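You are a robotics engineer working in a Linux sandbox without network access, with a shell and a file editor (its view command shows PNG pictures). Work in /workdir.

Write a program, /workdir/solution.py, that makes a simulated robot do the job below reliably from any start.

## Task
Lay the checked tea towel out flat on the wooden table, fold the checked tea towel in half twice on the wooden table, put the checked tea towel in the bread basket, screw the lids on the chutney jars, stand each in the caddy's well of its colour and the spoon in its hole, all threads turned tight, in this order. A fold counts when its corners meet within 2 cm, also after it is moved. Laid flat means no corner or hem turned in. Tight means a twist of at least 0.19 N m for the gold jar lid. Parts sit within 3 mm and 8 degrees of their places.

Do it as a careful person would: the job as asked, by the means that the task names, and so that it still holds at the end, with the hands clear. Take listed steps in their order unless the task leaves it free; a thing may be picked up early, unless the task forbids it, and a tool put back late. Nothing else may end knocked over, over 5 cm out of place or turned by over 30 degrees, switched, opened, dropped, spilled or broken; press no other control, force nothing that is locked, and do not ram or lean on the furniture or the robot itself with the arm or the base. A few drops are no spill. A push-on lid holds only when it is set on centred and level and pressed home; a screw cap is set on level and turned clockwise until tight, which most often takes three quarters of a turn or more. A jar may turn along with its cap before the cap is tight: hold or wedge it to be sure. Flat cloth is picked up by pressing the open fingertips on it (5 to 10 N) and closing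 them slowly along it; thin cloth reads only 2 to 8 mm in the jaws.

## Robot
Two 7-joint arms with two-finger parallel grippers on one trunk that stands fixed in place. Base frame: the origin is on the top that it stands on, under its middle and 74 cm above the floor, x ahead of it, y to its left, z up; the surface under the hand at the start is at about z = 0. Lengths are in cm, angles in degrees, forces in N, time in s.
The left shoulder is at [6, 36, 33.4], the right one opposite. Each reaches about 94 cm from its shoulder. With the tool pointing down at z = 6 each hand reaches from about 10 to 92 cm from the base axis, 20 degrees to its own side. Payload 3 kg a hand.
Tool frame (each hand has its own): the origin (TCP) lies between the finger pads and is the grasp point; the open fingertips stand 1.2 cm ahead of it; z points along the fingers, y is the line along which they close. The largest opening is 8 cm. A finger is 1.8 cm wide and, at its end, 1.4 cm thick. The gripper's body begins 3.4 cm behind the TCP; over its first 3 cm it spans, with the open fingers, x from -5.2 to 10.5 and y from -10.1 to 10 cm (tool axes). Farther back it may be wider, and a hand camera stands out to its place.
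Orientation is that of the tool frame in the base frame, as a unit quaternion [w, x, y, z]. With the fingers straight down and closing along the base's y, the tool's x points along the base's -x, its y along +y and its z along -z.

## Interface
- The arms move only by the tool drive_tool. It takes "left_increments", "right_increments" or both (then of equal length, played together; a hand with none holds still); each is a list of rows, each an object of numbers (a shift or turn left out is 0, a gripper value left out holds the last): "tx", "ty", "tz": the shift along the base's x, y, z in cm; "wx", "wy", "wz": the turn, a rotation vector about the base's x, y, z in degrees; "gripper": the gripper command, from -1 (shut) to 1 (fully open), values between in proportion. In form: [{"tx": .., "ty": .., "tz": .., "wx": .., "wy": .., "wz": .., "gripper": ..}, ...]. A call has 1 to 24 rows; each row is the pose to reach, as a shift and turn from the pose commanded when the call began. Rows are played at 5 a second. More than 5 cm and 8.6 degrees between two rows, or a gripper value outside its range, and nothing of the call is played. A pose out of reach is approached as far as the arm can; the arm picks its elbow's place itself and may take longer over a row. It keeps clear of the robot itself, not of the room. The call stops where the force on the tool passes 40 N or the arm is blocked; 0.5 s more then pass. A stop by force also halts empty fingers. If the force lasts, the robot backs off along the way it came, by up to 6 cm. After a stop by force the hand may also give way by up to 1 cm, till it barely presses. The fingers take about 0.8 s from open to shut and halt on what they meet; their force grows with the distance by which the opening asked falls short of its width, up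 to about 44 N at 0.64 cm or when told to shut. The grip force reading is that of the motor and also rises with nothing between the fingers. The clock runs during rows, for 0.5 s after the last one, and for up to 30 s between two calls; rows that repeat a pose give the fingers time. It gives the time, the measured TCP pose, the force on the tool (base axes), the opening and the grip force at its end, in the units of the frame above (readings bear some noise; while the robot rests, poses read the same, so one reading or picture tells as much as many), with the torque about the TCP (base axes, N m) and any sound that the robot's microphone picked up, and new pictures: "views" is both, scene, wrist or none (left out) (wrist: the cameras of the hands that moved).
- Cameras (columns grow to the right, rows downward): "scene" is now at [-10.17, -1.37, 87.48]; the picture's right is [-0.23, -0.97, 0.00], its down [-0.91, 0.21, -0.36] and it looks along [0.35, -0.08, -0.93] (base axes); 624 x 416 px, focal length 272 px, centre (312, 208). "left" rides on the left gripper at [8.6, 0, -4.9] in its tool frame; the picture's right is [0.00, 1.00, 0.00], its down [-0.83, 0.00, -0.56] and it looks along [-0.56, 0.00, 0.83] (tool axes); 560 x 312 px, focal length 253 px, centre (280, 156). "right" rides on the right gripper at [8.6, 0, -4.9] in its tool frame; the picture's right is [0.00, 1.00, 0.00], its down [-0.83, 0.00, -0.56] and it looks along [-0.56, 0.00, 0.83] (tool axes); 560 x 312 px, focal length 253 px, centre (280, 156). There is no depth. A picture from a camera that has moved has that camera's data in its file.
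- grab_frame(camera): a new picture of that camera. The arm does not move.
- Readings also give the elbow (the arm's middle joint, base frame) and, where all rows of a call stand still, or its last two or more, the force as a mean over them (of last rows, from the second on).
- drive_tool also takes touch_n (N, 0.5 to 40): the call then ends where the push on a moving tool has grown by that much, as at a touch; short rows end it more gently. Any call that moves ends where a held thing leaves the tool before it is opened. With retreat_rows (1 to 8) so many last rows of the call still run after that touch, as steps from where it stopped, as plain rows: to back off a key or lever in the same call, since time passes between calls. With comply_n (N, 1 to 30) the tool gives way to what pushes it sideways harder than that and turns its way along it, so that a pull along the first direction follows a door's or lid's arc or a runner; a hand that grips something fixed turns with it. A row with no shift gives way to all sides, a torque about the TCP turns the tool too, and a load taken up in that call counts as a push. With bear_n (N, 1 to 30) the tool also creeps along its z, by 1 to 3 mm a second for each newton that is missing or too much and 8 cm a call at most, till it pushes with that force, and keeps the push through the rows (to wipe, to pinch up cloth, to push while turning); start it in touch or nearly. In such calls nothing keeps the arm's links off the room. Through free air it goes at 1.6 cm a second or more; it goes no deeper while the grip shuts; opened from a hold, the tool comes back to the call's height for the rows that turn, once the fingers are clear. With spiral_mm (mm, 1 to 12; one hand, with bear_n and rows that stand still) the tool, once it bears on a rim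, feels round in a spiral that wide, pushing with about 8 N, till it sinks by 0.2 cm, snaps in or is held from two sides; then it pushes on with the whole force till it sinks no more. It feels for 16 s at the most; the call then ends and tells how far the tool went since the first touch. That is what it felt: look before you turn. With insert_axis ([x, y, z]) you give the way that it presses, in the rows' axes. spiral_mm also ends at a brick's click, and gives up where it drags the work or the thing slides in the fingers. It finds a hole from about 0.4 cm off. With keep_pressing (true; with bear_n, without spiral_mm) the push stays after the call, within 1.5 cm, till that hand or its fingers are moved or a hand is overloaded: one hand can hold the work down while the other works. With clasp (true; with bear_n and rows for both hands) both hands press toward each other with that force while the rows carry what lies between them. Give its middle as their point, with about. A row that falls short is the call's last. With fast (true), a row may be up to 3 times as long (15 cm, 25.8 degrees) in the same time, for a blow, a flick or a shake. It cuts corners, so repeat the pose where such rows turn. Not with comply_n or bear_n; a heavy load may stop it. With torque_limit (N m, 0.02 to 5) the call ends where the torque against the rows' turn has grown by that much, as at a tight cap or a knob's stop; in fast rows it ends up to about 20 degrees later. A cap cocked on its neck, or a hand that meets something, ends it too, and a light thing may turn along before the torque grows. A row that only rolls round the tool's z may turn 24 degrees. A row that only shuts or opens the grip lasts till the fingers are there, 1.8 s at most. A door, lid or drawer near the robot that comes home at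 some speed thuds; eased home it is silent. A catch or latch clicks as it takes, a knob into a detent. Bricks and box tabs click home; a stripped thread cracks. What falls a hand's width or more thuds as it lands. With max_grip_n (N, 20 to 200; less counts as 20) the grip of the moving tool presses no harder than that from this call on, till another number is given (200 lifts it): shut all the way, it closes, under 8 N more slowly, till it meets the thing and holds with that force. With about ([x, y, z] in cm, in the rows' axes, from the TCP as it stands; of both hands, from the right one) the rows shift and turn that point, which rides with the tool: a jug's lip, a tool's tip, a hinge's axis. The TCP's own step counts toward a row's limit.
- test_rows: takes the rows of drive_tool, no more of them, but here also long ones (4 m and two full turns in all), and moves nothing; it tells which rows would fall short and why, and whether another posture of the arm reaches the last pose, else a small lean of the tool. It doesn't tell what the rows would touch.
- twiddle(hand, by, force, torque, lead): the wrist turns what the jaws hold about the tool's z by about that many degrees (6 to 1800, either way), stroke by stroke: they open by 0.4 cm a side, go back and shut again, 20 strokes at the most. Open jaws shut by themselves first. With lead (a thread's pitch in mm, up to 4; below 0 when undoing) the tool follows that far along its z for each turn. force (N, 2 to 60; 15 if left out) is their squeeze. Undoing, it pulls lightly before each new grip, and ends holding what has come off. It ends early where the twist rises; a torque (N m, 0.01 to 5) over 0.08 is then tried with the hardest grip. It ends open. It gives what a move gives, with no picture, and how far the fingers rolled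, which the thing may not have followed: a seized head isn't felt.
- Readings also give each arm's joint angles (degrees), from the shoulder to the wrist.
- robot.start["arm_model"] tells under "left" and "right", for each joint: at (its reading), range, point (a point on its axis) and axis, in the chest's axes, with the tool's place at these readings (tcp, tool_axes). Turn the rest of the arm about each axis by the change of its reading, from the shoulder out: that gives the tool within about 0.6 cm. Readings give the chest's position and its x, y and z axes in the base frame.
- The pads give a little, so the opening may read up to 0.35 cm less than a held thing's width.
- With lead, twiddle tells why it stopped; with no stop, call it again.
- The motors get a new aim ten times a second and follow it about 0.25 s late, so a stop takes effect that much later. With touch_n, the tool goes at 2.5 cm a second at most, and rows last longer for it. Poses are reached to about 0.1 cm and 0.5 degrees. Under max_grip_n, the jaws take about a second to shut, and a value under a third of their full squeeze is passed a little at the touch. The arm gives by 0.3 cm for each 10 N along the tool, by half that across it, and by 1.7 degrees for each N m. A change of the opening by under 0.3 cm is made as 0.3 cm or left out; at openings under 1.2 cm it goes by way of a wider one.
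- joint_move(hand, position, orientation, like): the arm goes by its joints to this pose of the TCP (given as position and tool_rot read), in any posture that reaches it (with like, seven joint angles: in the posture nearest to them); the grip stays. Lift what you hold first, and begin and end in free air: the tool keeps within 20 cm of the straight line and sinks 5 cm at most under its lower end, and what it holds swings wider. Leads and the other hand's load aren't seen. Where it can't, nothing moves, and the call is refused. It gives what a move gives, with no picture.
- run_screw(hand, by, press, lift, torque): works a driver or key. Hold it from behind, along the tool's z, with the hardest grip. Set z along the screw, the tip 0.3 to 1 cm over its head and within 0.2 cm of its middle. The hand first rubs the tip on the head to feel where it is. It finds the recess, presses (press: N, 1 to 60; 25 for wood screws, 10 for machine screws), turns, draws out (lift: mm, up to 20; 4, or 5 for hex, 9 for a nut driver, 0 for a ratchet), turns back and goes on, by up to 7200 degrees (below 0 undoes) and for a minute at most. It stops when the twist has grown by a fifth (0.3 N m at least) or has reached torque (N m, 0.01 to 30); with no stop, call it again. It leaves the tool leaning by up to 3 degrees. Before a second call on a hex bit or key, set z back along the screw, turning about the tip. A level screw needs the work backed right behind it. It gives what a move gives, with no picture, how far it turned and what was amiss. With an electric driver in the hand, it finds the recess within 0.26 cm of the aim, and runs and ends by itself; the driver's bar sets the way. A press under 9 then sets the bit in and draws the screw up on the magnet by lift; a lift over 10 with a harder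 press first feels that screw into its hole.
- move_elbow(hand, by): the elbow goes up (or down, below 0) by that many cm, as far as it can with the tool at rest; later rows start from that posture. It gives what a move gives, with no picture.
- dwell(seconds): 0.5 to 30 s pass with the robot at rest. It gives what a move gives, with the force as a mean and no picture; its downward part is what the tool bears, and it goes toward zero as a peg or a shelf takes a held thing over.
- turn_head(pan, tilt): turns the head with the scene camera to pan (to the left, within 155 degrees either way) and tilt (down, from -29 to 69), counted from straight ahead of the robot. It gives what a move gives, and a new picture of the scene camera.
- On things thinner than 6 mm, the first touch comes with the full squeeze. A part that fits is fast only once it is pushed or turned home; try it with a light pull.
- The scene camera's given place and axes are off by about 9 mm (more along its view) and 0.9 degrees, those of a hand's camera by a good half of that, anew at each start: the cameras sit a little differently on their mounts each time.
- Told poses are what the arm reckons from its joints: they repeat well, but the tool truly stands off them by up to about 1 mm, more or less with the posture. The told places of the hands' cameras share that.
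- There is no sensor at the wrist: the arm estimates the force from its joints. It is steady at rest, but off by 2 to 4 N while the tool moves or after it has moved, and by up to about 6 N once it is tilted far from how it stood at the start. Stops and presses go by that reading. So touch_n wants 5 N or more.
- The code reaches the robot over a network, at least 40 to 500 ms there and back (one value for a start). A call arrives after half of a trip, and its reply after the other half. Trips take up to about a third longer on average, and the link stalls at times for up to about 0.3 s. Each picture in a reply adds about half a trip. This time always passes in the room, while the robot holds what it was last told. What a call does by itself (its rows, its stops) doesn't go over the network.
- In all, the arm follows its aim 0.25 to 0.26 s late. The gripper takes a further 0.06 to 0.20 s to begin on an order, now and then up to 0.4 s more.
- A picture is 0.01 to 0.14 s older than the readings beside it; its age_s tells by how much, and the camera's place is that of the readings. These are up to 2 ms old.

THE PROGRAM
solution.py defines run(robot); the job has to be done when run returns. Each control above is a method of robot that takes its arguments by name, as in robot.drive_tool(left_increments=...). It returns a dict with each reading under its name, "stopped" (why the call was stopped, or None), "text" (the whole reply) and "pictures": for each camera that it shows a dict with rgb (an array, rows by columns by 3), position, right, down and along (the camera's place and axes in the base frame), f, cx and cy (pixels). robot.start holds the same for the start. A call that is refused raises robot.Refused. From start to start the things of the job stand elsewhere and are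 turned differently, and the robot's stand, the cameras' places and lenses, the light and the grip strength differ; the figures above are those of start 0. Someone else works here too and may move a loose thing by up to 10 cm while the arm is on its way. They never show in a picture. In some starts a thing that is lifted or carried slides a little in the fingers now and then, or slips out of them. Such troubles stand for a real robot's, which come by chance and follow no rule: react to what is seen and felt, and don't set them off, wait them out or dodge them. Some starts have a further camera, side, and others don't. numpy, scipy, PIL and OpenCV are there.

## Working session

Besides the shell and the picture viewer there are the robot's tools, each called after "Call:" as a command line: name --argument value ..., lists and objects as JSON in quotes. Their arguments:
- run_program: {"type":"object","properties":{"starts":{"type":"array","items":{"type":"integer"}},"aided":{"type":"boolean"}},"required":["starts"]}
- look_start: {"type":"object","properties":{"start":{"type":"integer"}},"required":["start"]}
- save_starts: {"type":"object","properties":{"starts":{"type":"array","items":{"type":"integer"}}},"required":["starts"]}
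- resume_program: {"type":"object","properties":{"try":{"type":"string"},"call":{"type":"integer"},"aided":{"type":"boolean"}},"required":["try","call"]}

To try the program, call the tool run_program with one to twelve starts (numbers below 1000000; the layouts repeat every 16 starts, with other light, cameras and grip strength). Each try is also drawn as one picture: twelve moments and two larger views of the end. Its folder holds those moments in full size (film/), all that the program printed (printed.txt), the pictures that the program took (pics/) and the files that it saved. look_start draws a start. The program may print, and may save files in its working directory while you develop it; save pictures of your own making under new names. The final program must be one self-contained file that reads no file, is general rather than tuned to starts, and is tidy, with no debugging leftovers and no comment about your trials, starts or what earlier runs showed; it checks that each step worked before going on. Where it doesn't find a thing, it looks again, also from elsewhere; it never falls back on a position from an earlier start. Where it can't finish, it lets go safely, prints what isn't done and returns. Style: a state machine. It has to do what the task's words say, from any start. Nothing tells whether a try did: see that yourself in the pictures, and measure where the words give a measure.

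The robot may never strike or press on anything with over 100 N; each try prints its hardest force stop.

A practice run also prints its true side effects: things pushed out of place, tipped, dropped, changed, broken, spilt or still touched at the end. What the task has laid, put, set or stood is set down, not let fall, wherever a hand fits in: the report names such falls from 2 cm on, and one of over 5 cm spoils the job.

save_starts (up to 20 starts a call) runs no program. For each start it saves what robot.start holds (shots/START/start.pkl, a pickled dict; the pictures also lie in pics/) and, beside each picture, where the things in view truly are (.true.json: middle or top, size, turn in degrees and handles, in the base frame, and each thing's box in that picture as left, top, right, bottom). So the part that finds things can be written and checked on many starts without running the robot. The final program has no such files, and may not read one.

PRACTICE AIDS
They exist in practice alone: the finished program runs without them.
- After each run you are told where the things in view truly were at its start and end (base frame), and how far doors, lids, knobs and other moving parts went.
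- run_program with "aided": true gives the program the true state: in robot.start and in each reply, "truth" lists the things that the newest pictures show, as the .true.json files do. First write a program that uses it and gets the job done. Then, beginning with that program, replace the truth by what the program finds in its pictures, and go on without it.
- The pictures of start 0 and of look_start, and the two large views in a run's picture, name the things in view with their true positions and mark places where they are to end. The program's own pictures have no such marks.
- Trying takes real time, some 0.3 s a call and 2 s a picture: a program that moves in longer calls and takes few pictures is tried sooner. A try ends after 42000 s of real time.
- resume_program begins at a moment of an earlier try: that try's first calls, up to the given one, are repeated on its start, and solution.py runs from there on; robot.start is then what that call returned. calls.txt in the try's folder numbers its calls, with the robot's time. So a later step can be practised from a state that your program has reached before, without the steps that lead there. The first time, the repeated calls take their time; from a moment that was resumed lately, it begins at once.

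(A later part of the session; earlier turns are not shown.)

```bash
cd /workdir; cat src/a_base.py src/f_robot.py src/z_main.py
```

```text
"""Folds the tea towel into the bread basket, closes the chutney jars and fills the caddy.

Lengths are in cm, angles in degrees and forces in N, all in the base frame. A pose is
[x, y, z, yaw, lean, roll]: with the last three at zero the fingers point down and close along y;
lean tips them toward the heading `yaw` (away from the hand camera), roll toward `yaw` + 90.
"""
import contextlib
import itertools
import math

import cv2
import numpy as np
from scipy import ndimage
from scipy.optimize import least_squares
from scipy.spatial.transform import Rotation

HANDS = ("left", "right")
SHOULDER = {"left": np.array([6.0, 36.0]), "right": np.array([6.0, -36.0])}
MID_YAW = {"left": -45.0, "right": 45.0}  # middle of the wrist's range, counted from the arm's heading
YAW_RANGE = 158.0
MAX_ROWS = 24
ROW_KEYS = ("tx", "ty", "tz", "wx", "wy", "wz")


class Setback(Exception):
    """A step did not work as planned; the state machine looks again and repeats it."""


class OutOfReach(Setback):
    """A hand did not get to a pose."""


# ---------------------------------------------------------------- geometry

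def vec(*values):
    return np.array(values, float)


def norm(v):
    return float(np.linalg.norm(v))


def unit(v):
    return np.asarray(v, float) / max(norm(v), 1e-9)


def heading(v):
    return math.degrees(math.atan2(v[1], v[0]))


def toward(angle):
    return vec(math.cos(math.radians(angle)), math.sin(math.radians(angle)))


def left_of(v):
    return vec(-v[1], v[0])


def nearest_turn(angle, wanted, period=360.0):
    """The angle, changed by whole periods, that lies nearest to `wanted`."""
    return (angle - wanted + period / 2) % period - period / 2 + wanted


def pose(xy, z, yaw=0.0, lean=0.0, roll=0.0):
    return vec(xy[0], xy[1], z, yaw, lean, roll)


def shifted(p, xy=(0.0, 0.0), z=0.0, yaw=0.0):
    return p + pose(xy, z, yaw)


def at_height(p, z):
    return pose(p, z, *p[3:])


def rotation(p):
    return Rotation.from_euler("ZXY", [p[3], p[5], 180.0 - p[4]], degrees=True)


def mid_yaw(hand, xy):
    """The yaw at which the wrist stands in the middle of its range over this place."""
    return heading(np.asarray(xy[:2]) - SHOULDER[hand]) + MID_YAW[hand]


def gripper_value(opening):
    return float(np.clip(opening / 4.0 - 1.0, -1.0, 1.0))


def rows_along(poses, opening=None):
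    """The rows that lead from the first of these poses through the others."""
    rows, turn = [], np.zeros(3)
    for p in poses[1:]:
        short = (rotation(p) * rotation(poses[0]).inv()).as_rotvec(degrees=True)
        turn = min((short + 360 * k * unit(short) for k in (-1, 0, 1)), key=lambda t, last=turn: norm(t - last))
        rows.append(dict(zip(ROW_KEYS, map(float, np.r_[p[:3] - poses[0][:3], turn]))))
        if opening is not None:
            rows[-1]["gripper"] = gripper_value(opening)
    return rows


# ---------------------------------------------------------------- motion

class Arms:
    """Moves the hands through poses and keeps the newest readings."""

    def __init__(self, robot):
        self.robot = robot
        self.reading = robot.start

    def call(self, name, **arguments):
        try:
            reply = getattr(self.robot, name)(**arguments)
        except self.robot.Refused as refusal:
            raise Setback(f"{name} was refused: {refusal}") from refusal
        if "left_position" in reply:
            self.reading = reply
        return reply

    def rotation(self, hand):
        w, x, y, z = self.reading[hand + "_tool_rot"]
        return Rotation.from_quat([x, y, z, w])

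    def pose(self, hand):
        position = self.reading[hand + "_position"]
        yaw, roll, pitch = self.rotation(hand).as_euler("ZXY", degrees=True)
        return vec(*position, nearest_turn(yaw, mid_yaw(hand, position)), nearest_turn(180.0 - pitch, 0.0), roll)

    def width(self, hand):
        return self.reading[hand + "_width"]

    def force(self, hand):
        return np.array(self.reading[hand + "_ft_force"], float)

    def stopped_by(self, words):
        return words in (self.reading["stopped"] or "")

    def play(self, rows, **options):
        """Plays raw rows, given for each hand; tells whether all of them were played."""
        increments = {hand + "_increments": list(hand_rows) for hand, hand_rows in rows.items()}
        return not self.call("drive_tool", **increments, **options)["stopped"]

    def _steps(self, paths, step):
        """Cuts the hands' paths into equally many poses that are short enough for a row each."""
        steps = {hand: [self.pose(hand)] for hand in paths}
        for index in range(max(len(path) for path in paths.values())):
            goals = [path[min(index, len(path) - 1)] for path in paths.values()]
            changes = [goal - steps[hand][-1] for hand, goal in zip(paths, goals)]
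            count = math.ceil(max(max(norm(c[:3]) / step, np.abs(c[3:]).sum() / 8.3, 1e-3) for c in changes))
            for hand, change in zip(paths, changes):
                start = steps[hand][-1]
                steps[hand] += [start + change * i / count for i in range(1, count + 1)]
        return steps

    def move(self, step=4.5, opening=None, touch_n=None, max_grip_n=None, **paths):
        """Moves each named hand to a pose or through a list of poses.

        Returns True on arrival and False where `touch_n` ended the move; any other stop is a setback.
        """
        paths = {hand: np.atleast_2d(np.array(path, float)) for hand, path in paths.items()}
        options = {key: value for key, value in (("touch_n", touch_n), ("max_grip_n", max_grip_n)) if value}
        steps = self._steps(paths, step)
        for first in range(0, len(next(iter(steps.values()))) - 1, MAX_ROWS):
            chunk = {hand: poses[first:first + MAX_ROWS + 1] for hand, poses in steps.items()}
            if not self.play({hand: rows_along(poses, opening) for hand, poses in chunk.items()}, **options):
                if touch_n and self.stopped_by("as was asked"):
                    return False
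                raise Setback(self.reading["stopped"].split(";")[0])
            for hand, poses in chunk.items():
                now = self.pose(hand)
                if norm(now[:3] - poses[-1][:3]) > 1.5 or (rotation(now) * rotation(poses[-1]).inv()).magnitude() > 0.15:
                    raise OutOfReach(f"the {hand} hand fell short of {np.round(poses[-1], 1).tolist()}")
        return True

    def lift(self, hand, z, **options):
        """Raises the hand straight up to this height, if it is lower."""
        if self.pose(hand)[2] < z - 0.2:
            self.move(**{hand: at_height(self.pose(hand), z)}, **options)

    def grip(self, hands, opening, **options):
        hands = [hands] if isinstance(hands, str) else hands
        self.play({hand: [{"gripper": gripper_value(opening)}] * 2 for hand in hands}, **options)

    def reaches(self, hand, path):
        """Tells whether the hand can follow this path from where it is."""
        corners = [self.pose(hand)] + list(np.atleast_2d(np.array(path, float)))
        poses = corners[:1]
        for a, b in zip(corners, corners[1:]):
            count = math.ceil(max(np.abs(b - a)[3:].sum() / 60.0, 1e-3))
            poses += [a + (b - a) * i / count for i in range(1, count + 1)]
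        reply = self.robot.test_rows(**{hand + "_increments": rows_along(poses)})
        return hand + " hand would fall short" not in reply


# ---------------------------------------------------------------- planning moves

FINGERTIP = 1.24  # how far the TCP stands over what the fingertips touch
PLY = 0.08  # how thick one layer of cloth is
SCOOP_DROP = {1: 0.14, 2: 0.28, 4: 0.36}  # how much lower the outer finger goes beside so many layers
PARKED = {"left": pose((48, 40), 30, -20), "right": pose((38, -52), 30, 30)}
HUB = {"left": pose((32, 10), 22, -60), "right": pose((25, 6), 18, 80)}
ROBOT_POSTS = [(6, 36, 9.5, 60), (6, -36, 9.5, 60), (0, 0, 7.5, 90)]  # x, y, radius and height
WRIST_POINTS = [(*(radius * toward(angle)), z) for angle in range(0, 360, 30)
                for radius, z in ((4.5, -11), (5, -16), (6, -21), (6, -27))]
WALL = 78.3
STAND_FRONT, STAND_END, STAND_TOP, STAND_SLOPE = 50.0, 3.0, 26.6, 2.1  # the wedge that is left to the leaflet


def hand_points(opening):
    """Points on the outside of the fingers, the gripper's body and its camera, in tool axes."""
    fingers = [(x, side * (opening / 2 + y), z) for side in (-1, 1) for x in (-0.9, 0.9)
               for z, thickness in ((1.2, 1.4), (-1.0, 2.0), (-3.4, 2.8)) for y in (0, thickness)]
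    body = [(x, y, z) for x in (-3.2, 0, 3.2) for y in np.linspace(-10.2, 10.2, 11) for z in (-3.4, -10)]
    camera = [(x, y, -4.7) for x in (-5.4, 5.5, 8, 10.9) for y in (-2, 0, 2)]
    return np.array(fingers + body + camera)


def clearance(p, opening, posts):
    """The least gap between the hand at this pose and a number of upright posts."""
    points, posts = rotation(p).apply(hand_points(opening)) + p[:3], np.array(posts + ROBOT_POSTS)
    beside = np.linalg.norm(points[:, None, :2] - posts[:, :2], axis=2) - posts[:, 2]
    return float(np.maximum(beside, points[:, None, 2] - posts[:, 3]).min())


def room_at_back(p):
    """The least gap between the hand and wrist at this pose and the wall or the leaflet before it."""
    x, y, z = (rotation(p).apply(np.r_[hand_points(5.0), WRIST_POINTS]) + p[:3]).T
    before = (z - STAND_SLOPE * (x - STAND_FRONT)) / math.hypot(1, STAND_SLOPE)
    return float(min(np.max([y - STAND_END, z - STAND_TOP, before], axis=0).min(), WALL - x.max()))


def contact_height(p, layers):
    """How high the TCP stands when the fingertips meet so many layers of cloth."""
    lean = math.radians(abs(p[4]))
    return FINGERTIP * math.cos(lean) + 0.9 * math.sin(lean) + 0.04 + PLY * layers


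def tipped(p, direction, angle):
    """The pose rolled so that the fingers tip toward this direction, which lowers the finger on the other side."""
    return pose(p, p[2], p[3], p[4], math.copysign(angle, direction @ toward(p[3] + 90)))


class Worker(Arms):
    """The arms together with their cameras."""

    def __init__(self, robot):
        super().__init__(robot)
        self.lenses = {hand: Lens() for hand in HANDS}
        self.posts = []  # what stands on the table and is to be kept clear of

    def view(self, hand):
        return View(self.call("grab_frame", camera=hand)["pictures"][hand], self.lenses[hand])

    def is_free(self, p, opening=5.5):
        return min(room_at_back(p), clearance(p, opening, self.posts)) > 0.3

    def route(self, hand, goal, over):
        """A clear way to the goal that stays at the height `over` or above and is in reach, or None."""
        now = self.pose(hand)
        rise, arrive = (at_height(p, max(p[2], over)) for p in (now, goal))
        hub = at_height(HUB[hand], max(HUB[hand][2], over))
        margin = min(3.0, room_at_back(now), room_at_back(goal)) - 0.3
        retreats = [shifted(now, shift, 4) for shift in (16 * unit(SHOULDER[hand] + (25, 0) - now[:2]), (-18, 0))]
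        before = pose((min(goal[0], STAND_FRONT - 8), goal[1]), *arrive[2:])
        for path in ([rise, arrive, goal], [rise, pose(hub, hub[2], *now[3:]), hub, before, arrive, goal],
                     *([shifted(now, z=2), p, at_height(p, max(p[2], over)), arrive, goal] for p in retreats)):
            passed = np.concatenate([np.linspace(a, b, 15) for a, b in zip(path, path[1:])])
            if min(map(room_at_back, passed)) > margin and self.reaches(hand, path):
                return path
        return None

    def travel(self, hand, goals, over=16.0, **options):
        """Goes to the first of these poses that can be reached, and returns it."""
        for goal in np.atleast_2d(goals):
            path = self.route(hand, goal, over)
            if path is not None:
                with contextlib.suppress(OutOfReach):
                    self.move(**{hand: path}, **options)
                    return goal
        raise OutOfReach(f"the {hand} hand cannot reach {np.round(np.atleast_2d(goals)[0], 1).tolist()}")

    def look_down(self, hand, xy, height, lean=-22.0, over=16.0):
        """A picture from straight above a place."""
        side = 1 if hand == "right" else -1
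        self.travel(hand, [view_pose(xy, height, side * yaw, lean) for yaw in (45, 10, 80, -25, 120)], over)
        return self.view(hand)

    def feel_down(self, hand, z, step=0.5, force=6):
        """Lowers the hand toward this height till it touches something; returns the height where it stands."""
        self.move(**{hand: at_height(self.pose(hand), z)}, step=step, touch_n=force)
        return self.pose(hand)[2]

    def holds(self, hand, least, most):
        return least < self.width(hand) < most and self.reading[hand + "_gripper_force"] > 2

    def park(self, hand):
        if norm(self.pose(hand)[:3] - PARKED[hand][:3]) > 1:
            self.travel(hand, PARKED[hand], over=22.0)

    def pinch(self, grasps, opening, layers=1):
        """Presses the open fingertips on flat cloth and closes them slowly along it; tells whether they hold it."""
        touch = {hand: contact_height(p, layers) for hand, p in grasps.items()}
        self.press_down({hand: at_height(p, touch[hand]) for hand, p in grasps.items()}, opening)
        rise = {hand: float(np.clip(self.pose(hand)[2] - touch[hand], -0.15, 0.6)) for hand in grasps}
        for _ in range(3):
            widths = np.r_[np.linspace(opening, 0, math.ceil(opening / 0.72) + 1)[1:], 0, 0]
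            if self.play({hand: [{"gripper": gripper_value(width), "tx": 0.001 * i, "tz": rise[hand]}
                                 for i, width in enumerate(widths)] for hand in grasps}):
                break
            opening, rise = max(0.1, *(self.width(hand) for hand in grasps)), dict.fromkeys(grasps, -0.1)
        self.move(**{hand: at_height(self.pose(hand), touch[hand] + 2.0) for hand in grasps}, opening=0, step=1.5)
        return all(self.has_cloth(hand) for hand in grasps)

    def press_down(self, touching, opening):
        """Eases the open fingertips down to a little below these poses, where they bear with about 7 N."""
        self.move(**{hand: shifted(p, z=2.5) for hand, p in touching.items()}, opening=opening, step=3.0)
        descent = [{"tz": z - 2.5} for z in (1.5, 0.8, 0.45, 0.3, 0.2, 0.1, 0.0, -0.1, -0.2, -0.27, -0.27)]
        self.play(dict.fromkeys(touching, descent))

    def scoop(self, pins, outward, opening, layers):
        """Takes up all layers at an edge of the towel.

        One finger pins them at the place given for the hand, while the other one, on the `outward`
        side, scrapes along the table toward it.
        """
        def at(pin, width):
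            roll = math.atan2(SCOOP_DROP[layers], max(width, 1.5) + 1.4)
            z = contact_height(pin, 0) - 0.04 + SCOOP_DROP[layers] - width / 2 * math.sin(roll)
            return tipped(pose(pin[:2] + max(width, 0.8) / 2 * outward, z, *pin[3:]), -outward, math.degrees(roll))

        self.press_down({hand: at(pin, opening) for hand, pin in pins.items()}, opening)
        widths = np.r_[np.linspace(opening, 0, 11)[1:], 0, 0]
        self.play_grips({hand: [at(pin, opening)] + [shifted(at(pin, width), z=-0.2) for width in widths]
                         for hand, pin in pins.items()}, widths)
        self.move(**{hand: pose(self.pose(hand), 3.5, *pin[3:]) for hand, pin in pins.items()}, opening=0, step=1.5)

    def play_grips(self, paths, widths):
        """Goes from the first pose of each path through the others, a row each, with these openings of the jaws."""
        return self.play({hand: [dict(row, gripper=gripper_value(width), tx=row["tx"] + 0.001 * i)
                                 for i, (row, width) in enumerate(zip(rows_along(path), widths))]
                          for hand, path in paths.items()})

    def has_cloth(self, hand):
        return self.holds(hand, 0.1, 2.5)

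    def check_cloth(self, *hands):
        for hand in hands:
            if not self.has_cloth(hand):
                raise Setback(f"the {hand} hand has no hold on the towel")

    def carry(self, step=3.0, **paths):
        self.move(step=step, opening=0, **paths)
        self.check_cloth(*paths)

    def release(self, hands, opening=3.5, z=12.0):
        """Opens the fingers and raises the hands straight up."""
        self.play({hand: [{"gripper": gripper_value(opening)}] for hand in hands})
        self.move(**{hand: at_height(self.pose(hand), max(z, self.pose(hand)[2])) for hand in hands})


# ---------------------------------------------------------------- the state machine

def work_through(work, state, restart, patience):
    """Runs states till one returns None. After a setback it recovers and goes on from `restart`."""
    for _ in range(patience):
        try:
            state = state()
        except Setback as setback:
            print(f"{state.__name__}: {setback}")
            with contextlib.suppress(Setback):
                work.recover()
            state = restart
        if state is None:
            return True
    return False


def run(robot):
    worker = Worker(robot)
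    towel, jars = TowelWork(worker), JarWork(worker)

    def get_ready():
        jars.calibrate_cameras()
        jars.search("left", jars.take_stock, "a jar, a lid or the caddy")
        worker.posts = [(*xy, *size) for xy in jars.jars.values() for size in ((5.0, 2.7), (2.7, 5.7))]

    for work, state, patience in ((jars, get_ready, 4), (towel, towel.survey, 70), (jars, jars.choose_step, 60)):
        if not work_through(work, state, state, patience):
            with contextlib.suppress(Setback):
                work.recover()
            break
    for hand in HANDS:
        with contextlib.suppress(Setback):
            worker.park(hand)
    undone = towel.undone() + jars.undone()
    print("Not done: " + "; ".join(undone) + "." if undone else "The job is done.")
```

```bash
cd /workdir; cat dev/build.sh dev/clib.py dev/flib.py dev/full.py dev/r5.py dev/l.sh dev/ls.sh; cat dev/resume.txt; nproc
```

```text
#!/bin/bash
cd /workdir; cat src/[a-y]_*.py dev/dbg.py "$@" > solution.py; python3 -m py_compile solution.py && (python3 -m pyflakes solution.py 2>/dev/null | head)
MOUNTS = {}
def tw():
    t = true('towel'); return '' if not t else 'open %.2f top %.1f ' % (t[0]['lies_open'], t[0]['top_z']) + str(t[0]['own_corners']).replace(' ', '')
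def instrument(w, T):
    _look = TowelWork.look
    def look(self, hand, xy, *a, **k):
        r = _look(self, hand, xy, *a, **k); s = ''
        if r.found:
            b, st = r.rectangle(); s = '%s %.1fx%.1f y%.1f s%.2f e%.2f' % (b.centre, b.depth, b.breadth, b.yaw, st, r.evenness(b) if min(b.depth, b.breadth) > 8 else 0) + ' ' + ' '.join('(%.1f,%.1f|%.2f)' % (*c.xy, c.likeness) for c in r.corners(.6))
        log('   look', hand[0], r.found and r.whole, s, '\n        ', tw(), spreadc() if self.stage > 2 else ''); return r
    TowelWork.look = look
    _p = Worker.pinch
    def pinch(self, g, *a, **k):
        try: return _p(self, g, *a, **k)
        finally: log('   pinch', *['%s %s w%.2f' % (h[0], g[h][[0, 1, 3]], self.width(h)) for h in g])
    Worker.pinch = pinch
    _t = TowelWork.tauten
    def taut(self, l):
        r = _t(self, l); log('   taut %.1f' % r, self.worker.force('left')); return r
    TowelWork.tauten = taut
def machine(w, T, state, limit=14, stop=()):
    n = 0
    while state and n < limit and state.__name__ not in stop:
        n += 1; log(state.__name__, w.reading['time_s'], 'call', NCALL[0])
        try: state = state()
        except Setback as e:
            log('SETBACK', e)
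            try: T.recover()
            except Setback as e: log('SETBACK in recover', e)
            state = T.survey
    log('end', w.reading['time_s'], 'call', NCALL[0], round(time.time() - _T0))
    pickle.dump(TRUTH.get('all'), open('truth.pkl', 'wb'))
def restore(robot):
    """dev/resume.txt: one line per resume, 'rundir stage laid state stop1,stop2'"""
    spec = open('/workdir/dev/resume.txt').read().split('\n')[variant()].split(); log(spec)
    w = Worker(robot); w.reading = dict(w.reading); w.reading['pictures'] = pickle.load(open('/workdir/shots/0/start.pkl', 'rb'))['pictures']
    J = JarWork(w); T = TowelWork(w); instrument(w, T)
    for line in open('/workdir/runs/%s/log.txt' % spec[0]):
        k, _, v = line.partition(' ')
        if k in ('MOUNTS', 'WOOD', 'POSTS'): log(line.strip()); v = eval(v)
        if k == 'MOUNTS':
            for l, m in zip(w.lenses.values(), v): l.mount = np.array(m)
        if k == 'WOOD':
            for l, m in zip(w.lenses.values(), v): l.wood = np.array(m)
        if k == 'POSTS': w.posts = [tuple(p) for p in v]
    T.place = CLEAR_AREA; T.stage = int(spec[1]); T.laid = bool(int(spec[2])); NCALL[0] = int(spec[3])
    if 'left_position' not in w.reading: w.call('dwell', seconds=0.5)
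    return w, J, T, spec[4:]
def see(w, tag):
    w.call('grab_frame', camera='scene'); log('  ', tag, tw())
def watch(w):
    _c, _g = Worker.carry, Worker.grip
    def carry(self, *a, **k):
        _c(self, *a, **k); see(self, 'carried')
    def grip(self, h, o, **k):
        if o == 0: self.view(h)
        _g(self, h, o, **k); log('   grip', h, o, self.width(h))
    Worker.carry, Worker.grip = carry, grip
def spreadc():
    t = true('towel')
    if not t: return ''
    c = np.array(t[0]['own_corners']); return 'SPREAD %.2f' % np.linalg.norm(c[:, None] - c, axis=2).max()
def see(w, tag):
    w.call('grab_frame', camera='scene'); log('  ', tag, tw(), spreadc())
def go(T, n, state='survey'): _wt(T, getattr(T, state), T.survey, n)
_run, _wt = run, work_through
def hook(cls, name, after=None):
    f = getattr(cls, name)
    def g(self, *a, **k):
        log(name, getattr(self, 'colour', ''), self.worker.reading['time_s'], 'call', NCALL[0])
        try: r = f(self, *a, **k)
        except Setback as e: log('SETBACK', e); raise
        if after: after(self)
        return r
    g.__name__ = name; setattr(cls, name, g)
def after(cls, name, fn):
    f = getattr(cls, name)
    def g(self, *a, **k):
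        r = f(self, *a, **k); fn(self, r, *a); return r
    g.__name__ = name; setattr(cls, name, g)
def hooks():
    instrument(None, None)
    for n in 'survey hang_from_corner stretch_diagonal spread_from_edge spread_from_side lay_flat smooth bring_back fold_once fold_again recover fetch'.split():
        if hasattr(TowelWork, n): hook(TowelWork, n)
    hook(TowelWork, 'put_in_basket'); hook(TowelWork, 'check_basket', lambda T: log('   BASKET', T.basket.centre, T.basket.yaw, tw(), spreadc()))
    for n in 'take_spoon cap_jar screw_lid reseat_lid stand_jar stand_spoon check_result recover'.split(): hook(JarWork, n)
    after(Worker, 'scoop', lambda w, r, pins, *a: (log('   scoop', *['%s %s w%.2f' % (h[0], pins[h][:2], w.width(h)) for h in pins]), [w.view(h) for h in pins if VIEWS]))
    after(TowelWork, 'far_edge', lambda T, r, g, *a: log('   far_edge', g, '->', r[0], '%.1f' % heading(r[1]), tw()))
    after(TowelWork, 'wipe_open', lambda T, r, *a: see(T.worker, 'wiped') if TRUTH else 0)
    after(Worker, 'press_down', lambda w, r, t, o: log('   press', *['%s F%.1f dz%.2f r%.2f' % (h[0], w.force(h)[2], w.pose(h)[2] - t[h][2], w.pose(h)[5] - t[h][5]) for h in t]))
    _g = Worker.grip
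    def grip(self, h, o, **k):
        _g(self, h, o, **k)
        if o == 0: log('   grip', h, self.width(h))
    Worker.grip = grip
    _fb = find_basket
    def fb(view, near, reach):
        r = _fb(view, near, reach); t = [x for x in true('basket') if 'centre' in x]
        log('   basket', r and (r.centre, r.yaw), t and (t[0]['centre'][:2], t[0]['yaw'] + 90)); return r
    globals()['find_basket'] = fb
VIEWS = True
def work_through(work, state, *a):
    if isinstance(work, TowelWork):
        w = work.worker; log('MOUNTS', [l.mount.tolist() for l in w.lenses.values()]); log('WOOD', [l.wood.tolist() for l in w.lenses.values()]); log('POSTS', np.array(w.posts).tolist())
    return _wt(work, state, *a)
def run(robot):
    hooks()
    import traceback, sys; sys.stdout = _LOG
    try: _run(robot)
    except Exception: log(traceback.format_exc()); builtins.print('CRASH', file=sys.__stdout__)
    finally:
        log('end call', NCALL[0], round(time.time() - _T0)); pickle.dump(TRUTH.get('all'), open('truth.pkl', 'wb'))
def run(robot):
    hooks(); globals()['instrument'] = lambda *a: None
    w, J, T, spec = restore(robot)
    try: exec(' '.join(spec) or '_wt(T, T.survey, T.survey, 8)')
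    except Setback as e: log("SETBACK", e)
    log('end call', NCALL[0])
#!/bin/bash
cd /workdir; for n in "$@"; do for r in runs/${n}_*; do grep -v -E "^(MOUNTS|WOOD|POSTS|variant)" $r/log.txt | cut -c1-${W:-230}; ls $r/pics | grep png | sed 's/.png//' | tr '\n' ' '; echo; done; done
#!/bin/bash
# compact log: states, looks (first line + corners), setbacks
cd /workdir/runs; for d in "$@"; do for s in ${d}*; do echo "== $s"; grep -v '^MOUNTS\|^WOOD\|^POSTS\|^variant' $s/log.txt | sed -E 's/\([0-9.,-]+\|[0-9.]+\) ?//g' | awk '{ if ($0 ~ /^         open/) printf " | %s", substr($0,10,110); else printf "\n%s", substr($0,1,150) }' | head -${N:-70}; echo; done; done
090_start3 1 1 148 slow(T)
2
```

```bash
cd /workdir; dev/build.sh dev/clib.py dev/flib.py src/z_main.py dev/full.py; cat dev/dbg.py; wc -l solution.py
```

```text
# ---- dev only
import builtins, time, json, pickle
_LOG = open('log.txt', 'a')
def log(*a): builtins.print(*a, file=_LOG, flush=True)
np.set_printoptions(precision=2, suppress=True, linewidth=200)
TRUTH = {}
_T0 = time.time()
_call = Arms.call
def _traced(self, name, **kw):
    out = _call(self, name, **kw)
    if out.get('truth'): TRUTH['now'] = out['truth']; TRUTH.setdefault('all', []).append((out.get('time_s'), out['truth']))
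    if out.get('stopped') and 'as was asked' not in out['stopped']: log('  STOP', out['time_s'], out['stopped'][:140])
    return out
Arms.call = _traced
def true(name):
    return [t for t in TRUTH.get('now', []) if name in t['name']]
def st(a, h, tag):
    L = a.reading; log(tag, 't', L['time_s'], a.pose(h), 'F', L[h + '_ft_force'], 'Tz', L[h + '_torque'][2], 'w', L[h + '_width'], 'g', L[h + '_gripper_force'], 'j', [round(x) for x in L[h + '_joint angles']])
def variant():
    f = '/workdir/dev/variant.txt'; k = int(open(f).read()); open(f, 'w').write(str(k + 1)); log('variant', k); return k
NCALL = [0]
def _count(robot_call):
    def f(self, *a, **k):
        NCALL[0] += 1; return robot_call(self, *a, **k)
    return f
Arms.call = _count(Arms.call); Arms.reaches = _count(Arms.reaches)
1907 solution.py
```

Call:
run_program --starts '[1,4,5,7,9,10]' --aided true

```text
start 1: the program ran to its end; ended at 1696 s after 839 calls; force stops 0; side effects: none; picture: runs/110_start1/film.png
truly, at the start (base frame, cm): checked tea towel middle [22.6, -24.2, 1.8], its own corners [[19.6, -16.6, 0.1], [14.1, -22.2, 2.0], [29.0, -35.4, 0.3], [36.9, -20.6, 0.1]], 31% lying open; wooden table top [36.9, -26.2, 0.0], turned -90.0 degrees; wooden caddy middle [23.9, 1.7, 1.2], turned -74.0 degrees; cilantro chutney jar middle [30.9, 18.0, 3.0], turned -93.0 degrees; tomato chutney jar middle [23.2, 18.5, 3.0], turned -93.0 degrees; chutney spoon middle [19.1, 15.5, 6.3], turned -93.0 degrees; gold jar lid middle [15.4, 18.9, 1.1], turned -93.0 degrees; gold jar lid middle [7.6, 19.4, 1.1], turned -93.0 degrees; leaflet middle [63.5, -19.4, 13.3], turned -84.0 degrees; bread basket middle [16.4, -58.5, 2.0], turned -92.0 degrees
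truly, at the end (base frame, cm): checked tea towel middle [58.6, 29.6, 0.2], its own corners [[73.4, 49.4, 0.6], [43.1, 47.8, 1.3], [43.4, 10.2, 0.1], [72.7, 10.9, 0.1]], 96% lying open; wooden table top [36.9, -26.2, 0.0], turned -90.0 degrees; wooden caddy middle [23.9, 1.7, 1.2], turned -74.0 degrees; cilantro chutney jar middle [30.9, 18.0, 3.0], turned -93.0 degrees; tomato chutney jar middle [23.2, 18.5, 3.0], turned -93.0 degrees; chutney spoon middle [19.1, 15.5, 6.3], turned -93.0 degrees; gold jar lid middle [15.4, 18.9, 1.1], turned -93.0 degrees; gold jar lid middle [7.6, 19.4, 1.1], turned -93.0 degrees; bread basket middle [16.4, -58.5, 2.0], turned -92.0 degrees

start 4: the program ran to its end; ended at 1150 s after 602 calls; force stops 2, the hardest at 50 N; side effects: none; picture: runs/110_start4/film.png
truly, at the start (base frame, cm): checked tea towel middle [22.6, -24.2, 1.8], its own corners [[19.6, -16.6, 0.1], [14.1, -22.2, 2.0], [29.0, -35.4, 0.3], [36.9, -20.6, 0.1]], 31% lying open; wooden table top [36.9, -26.2, 0.0], turned -90.0 degrees; bread basket top [20.5, -56.4, 0.5], turned -84.0 degrees; wooden caddy middle [23.6, 2.9, 1.2], turned -89.0 degrees; cilantro chutney jar middle [30.8, 17.1, 3.0], turned -97.0 degrees; tomato chutney jar middle [23.0, 18.1, 3.0], turned -97.0 degrees; chutney spoon middle [18.8, 15.4, 6.3], turned -97.0 degrees; gold jar lid middle [15.3, 19.1, 1.1], turned -97.0 degrees; gold jar lid middle [7.6, 20.1, 1.1], turned -97.0 degrees; leaflet middle [64.7, -18.5, 13.3], turned -90.0 degrees; bread basket middle [20.5, -56.4, 2.0], turned -84.0 degrees
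truly, at the end (base frame, cm): checked tea towel middle [54.4, 31.5, 0.3], its own corners [[62.5, 13.2, 0.1], [63.9, 14.2, 0.1], [58.3, 52.3, -0.2], [60.2, 51.1, 1.1]], 50% lying open; wooden table top [36.9, -26.2, 0.0], turned -90.0 degrees; bread basket top [20.5, -56.4, 0.5], turned -84.0 degrees; wooden caddy middle [23.6, 2.9, 1.2], turned -89.0 degrees; cilantro chutney jar middle [30.8, 17.1, 3.0], turned -97.0 degrees; tomato chutney jar middle [23.0, 18.1, 3.0], turned -97.0 degrees; chutney spoon middle [18.8, 15.4, 6.3], turned -97.0 degrees; gold jar lid middle [15.3, 19.1, 1.1], turned -97.0 degrees; gold jar lid middle [7.6, 20.1, 1.1], turned -97.0 degrees; bread basket middle [20.5, -56.4, 2.0], turned -84.0 degrees

start 5: the program ran to its end; ended at 1450 s after 810 calls; force stops 0; side effects: none; picture: runs/110_start5/film.png
truly, at the start (base frame, cm): checked tea towel middle [22.6, -24.2, 1.8], its own corners [[19.6, -16.6, 0.1], [14.1, -22.2, 2.0], [29.0, -35.4, 0.3], [36.9, -20.6, 0.1]], 31% lying open; wooden table top [36.9, -26.2, 0.0], turned -90.0 degrees; wooden caddy middle [19.7, 2.0, 1.2], turned -118.0 degrees; cilantro chutney jar middle [31.1, 17.5, 3.0], turned -90.0 degrees; tomato chutney jar middle [23.3, 17.5, 3.0], turned -90.0 degrees; chutney spoon middle [19.4, 14.3, 6.3], turned -90.0 degrees; gold jar lid middle [15.5, 17.5, 1.1], turned -90.0 degrees; gold jar lid middle [7.7, 17.5, 1.1], turned -90.0 degrees; leaflet middle [63.0, -19.5, 13.3], turned -85.0 degrees; bread basket middle [17.9, -57.8, 2.0], turned -83.0 degrees
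truly, at the end (base frame, cm): checked tea towel middle [44.2, 26.7, 0.7], its own corners [[61.6, 38.3, 1.0], [33.5, 46.8, 1.0], [53.3, 17.7, 0.6], [43.3, 5.5, 0.1]], 57% lying open; wooden table top [36.9, -26.2, 0.0], turned -90.0 degrees; wooden caddy middle [19.7, 2.0, 1.2], turned -118.0 degrees; cilantro chutney jar middle [31.1, 17.5, 3.0], turned -90.0 degrees; tomato chutney jar middle [23.3, 17.5, 3.0], turned -90.0 degrees; chutney spoon middle [19.4, 14.3, 6.3], turned -90.0 degrees; gold jar lid middle [15.5, 17.5, 1.1], turned -90.0 degrees; gold jar lid middle [7.7, 17.5, 1.1], turned -90.0 degrees; bread basket middle [17.9, -57.8, 2.0], turned -83.0 degrees

start 7: the program ran to its end; ended at 1244 s after 709 calls; force stops 0; side effects: none; picture: runs/110_start7/film.png
truly, at the start (base frame, cm): checked tea towel middle [22.6, -24.2, 1.8], its own corners [[19.6, -16.6, 0.1], [14.1, -22.2, 2.0], [29.0, -35.4, 0.3], [36.9, -20.6, 0.1]], 31% lying open; wooden table top [36.9, -26.2, 0.0], turned -90.0 degrees; bread basket top [18.5, -58.3, 0.5], turned -86.0 degrees; wooden caddy middle [18.1, 4.0, 1.2], turned -104.0 degrees; cilantro chutney jar middle [30.9, 20.2, 3.0], turned -84.0 degrees; tomato chutney jar middle [23.2, 19.4, 3.0], turned -84.0 degrees; chutney spoon middle [19.6, 15.8, 6.3], turned -84.0 degrees; gold jar lid middle [15.4, 18.5, 1.1], turned -84.0 degrees; gold jar lid middle [7.7, 17.6, 1.1], turned -84.0 degrees; leaflet middle [64.2, -19.4, 13.3], turned -94.0 degrees; bread basket middle [18.5, -58.3, 2.0], turned -86.0 degrees
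truly, at the end (base frame, cm): checked tea towel middle [18.6, -58.1, 1.2], its own corners [[30.7, -63.5, 0.9], [27.4, -63.4, 2.1], [28.0, -64.8, 0.6], [26.1, -65.6, 2.0]], 26% lying open; wooden table top [36.9, -26.2, 0.0], turned -90.0 degrees; bread basket top [18.5, -58.3, 0.5], turned -86.0 degrees; wooden caddy middle [18.3, 4.0, 1.2], turned -104.0 degrees; cilantro chutney jar middle [14.8, 4.8, 3.2], turned 70.0 degrees; tomato chutney jar middle [22.0, 3.0, 3.2], turned 53.0 degrees; chutney spoon middle [17.7, 1.1, 6.5], turned -99.0 degrees; gold jar lid middle [14.8, 4.8, 5.5], turned 10.0 degrees; gold jar lid middle [22.0, 3.0, 5.5], turned 35.0 degrees; bread basket middle [18.5, -58.3, 2.0], turned -86.0 degrees

start 9: the program ran to its end; ended at 1020 s after 607 calls; force stops 1, the hardest at 46 N; side effects: none; picture: runs/110_start9/film.png
truly, at the start (base frame, cm): checked tea towel middle [22.6, -24.2, 1.8], its own corners [[19.6, -16.6, 0.1], [14.1, -22.2, 2.0], [29.0, -35.4, 0.3], [36.9, -20.6, 0.1]], 31% lying open; wooden table top [36.9, -26.2, 0.0], turned -90.0 degrees; wooden caddy middle [20.8, 2.0, 1.2], turned -101.0 degrees; cilantro chutney jar middle [31.1, 17.5, 3.0], turned -90.0 degrees; tomato chutney jar middle [23.3, 17.5, 3.0], turned -90.0 degrees; chutney spoon middle [19.4, 14.3, 6.3], turned -90.0 degrees; gold jar lid middle [15.5, 17.5, 1.1], turned -90.0 degrees; gold jar lid middle [7.7, 17.5, 1.1], turned -90.0 degrees; leaflet middle [63.1, -25.7, 13.3], turned -81.0 degrees; bread basket middle [21.0, -57.7, 2.0], turned -86.0 degrees
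truly, at the end (base frame, cm): checked tea towel middle [54.1, 31.7, 0.3], its own corners [[59.7, 11.2, 0.1], [61.5, 12.3, 0.1], [61.0, 51.6, 0.1], [62.5, 50.5, 1.3]], 51% lying open; wooden table top [36.9, -26.2, 0.0], turned -90.0 degrees; wooden caddy middle [20.8, 2.0, 1.2], turned -101.0 degrees; cilantro chutney jar middle [31.1, 17.5, 3.0], turned -90.0 degrees; tomato chutney jar middle [23.3, 17.5, 3.0], turned -90.0 degrees; chutney spoon middle [19.4, 14.3, 6.3], turned -90.0 degrees; gold jar lid middle [15.5, 17.5, 1.1], turned -90.0 degrees; gold jar lid middle [7.7, 17.5, 1.1], turned -90.0 degrees; bread basket middle [21.0, -57.7, 2.0], turned -86.0 degrees; leaflet middle [63.1, -25.7, 13.3], turned -81.0 degrees

start 10: the program ran to its end; ended at 1302 s after 721 calls; force stops 0; side effects: none; picture: runs/110_start10/film.png
truly, at the start (base frame, cm): checked tea towel middle [22.6, -24.2, 1.8], its own corners [[19.6, -16.6, 0.1], [14.1, -22.2, 2.0], [29.0, -35.4, 0.3], [36.9, -20.6, 0.1]], 31% lying open; wooden table top [36.9, -26.2, 0.0], turned -90.0 degrees; wooden caddy middle [24.1, 3.7, 1.2], turned -100.0 degrees; cilantro chutney jar middle [31.3, 16.7, 3.0], turned -95.0 degrees; tomato chutney jar middle [23.5, 17.3, 3.0], turned -95.0 degrees; chutney spoon middle [19.3, 14.5, 6.3], turned -95.0 degrees; gold jar lid middle [15.7, 18.0, 1.1], turned -95.0 degrees; gold jar lid middle [8.0, 18.6, 1.1], turned -95.0 degrees; leaflet middle [66.2, -22.7, 13.3], turned -88.0 degrees; bread basket middle [21.6, -58.2, 2.0], turned -94.0 degrees
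truly, at the end (base frame, cm): checked tea towel middle [60.1, 29.5, 0.7], its own corners [[63.2, 15.4, 0.1], [52.5, 14.8, 0.1], [42.5, 44.1, 1.1], [64.3, 44.9, 2.4]], 61% lying open; wooden table top [36.9, -26.2, 0.0], turned -90.0 degrees; wooden caddy middle [24.1, 3.7, 1.2], turned -100.0 degrees; cilantro chutney jar middle [31.3, 16.7, 3.0], turned -95.0 degrees; tomato chutney jar middle [23.5, 17.3, 3.0], turned -95.0 degrees; chutney spoon middle [19.3, 14.5, 6.3], turned -95.0 degrees; gold jar lid middle [15.7, 18.0, 1.1], turned -95.0 degrees; gold jar lid middle [8.0, 18.6, 1.1], turned -95.0 degrees; bread basket middle [21.6, -58.2, 2.0], turned -94.0 degrees
```

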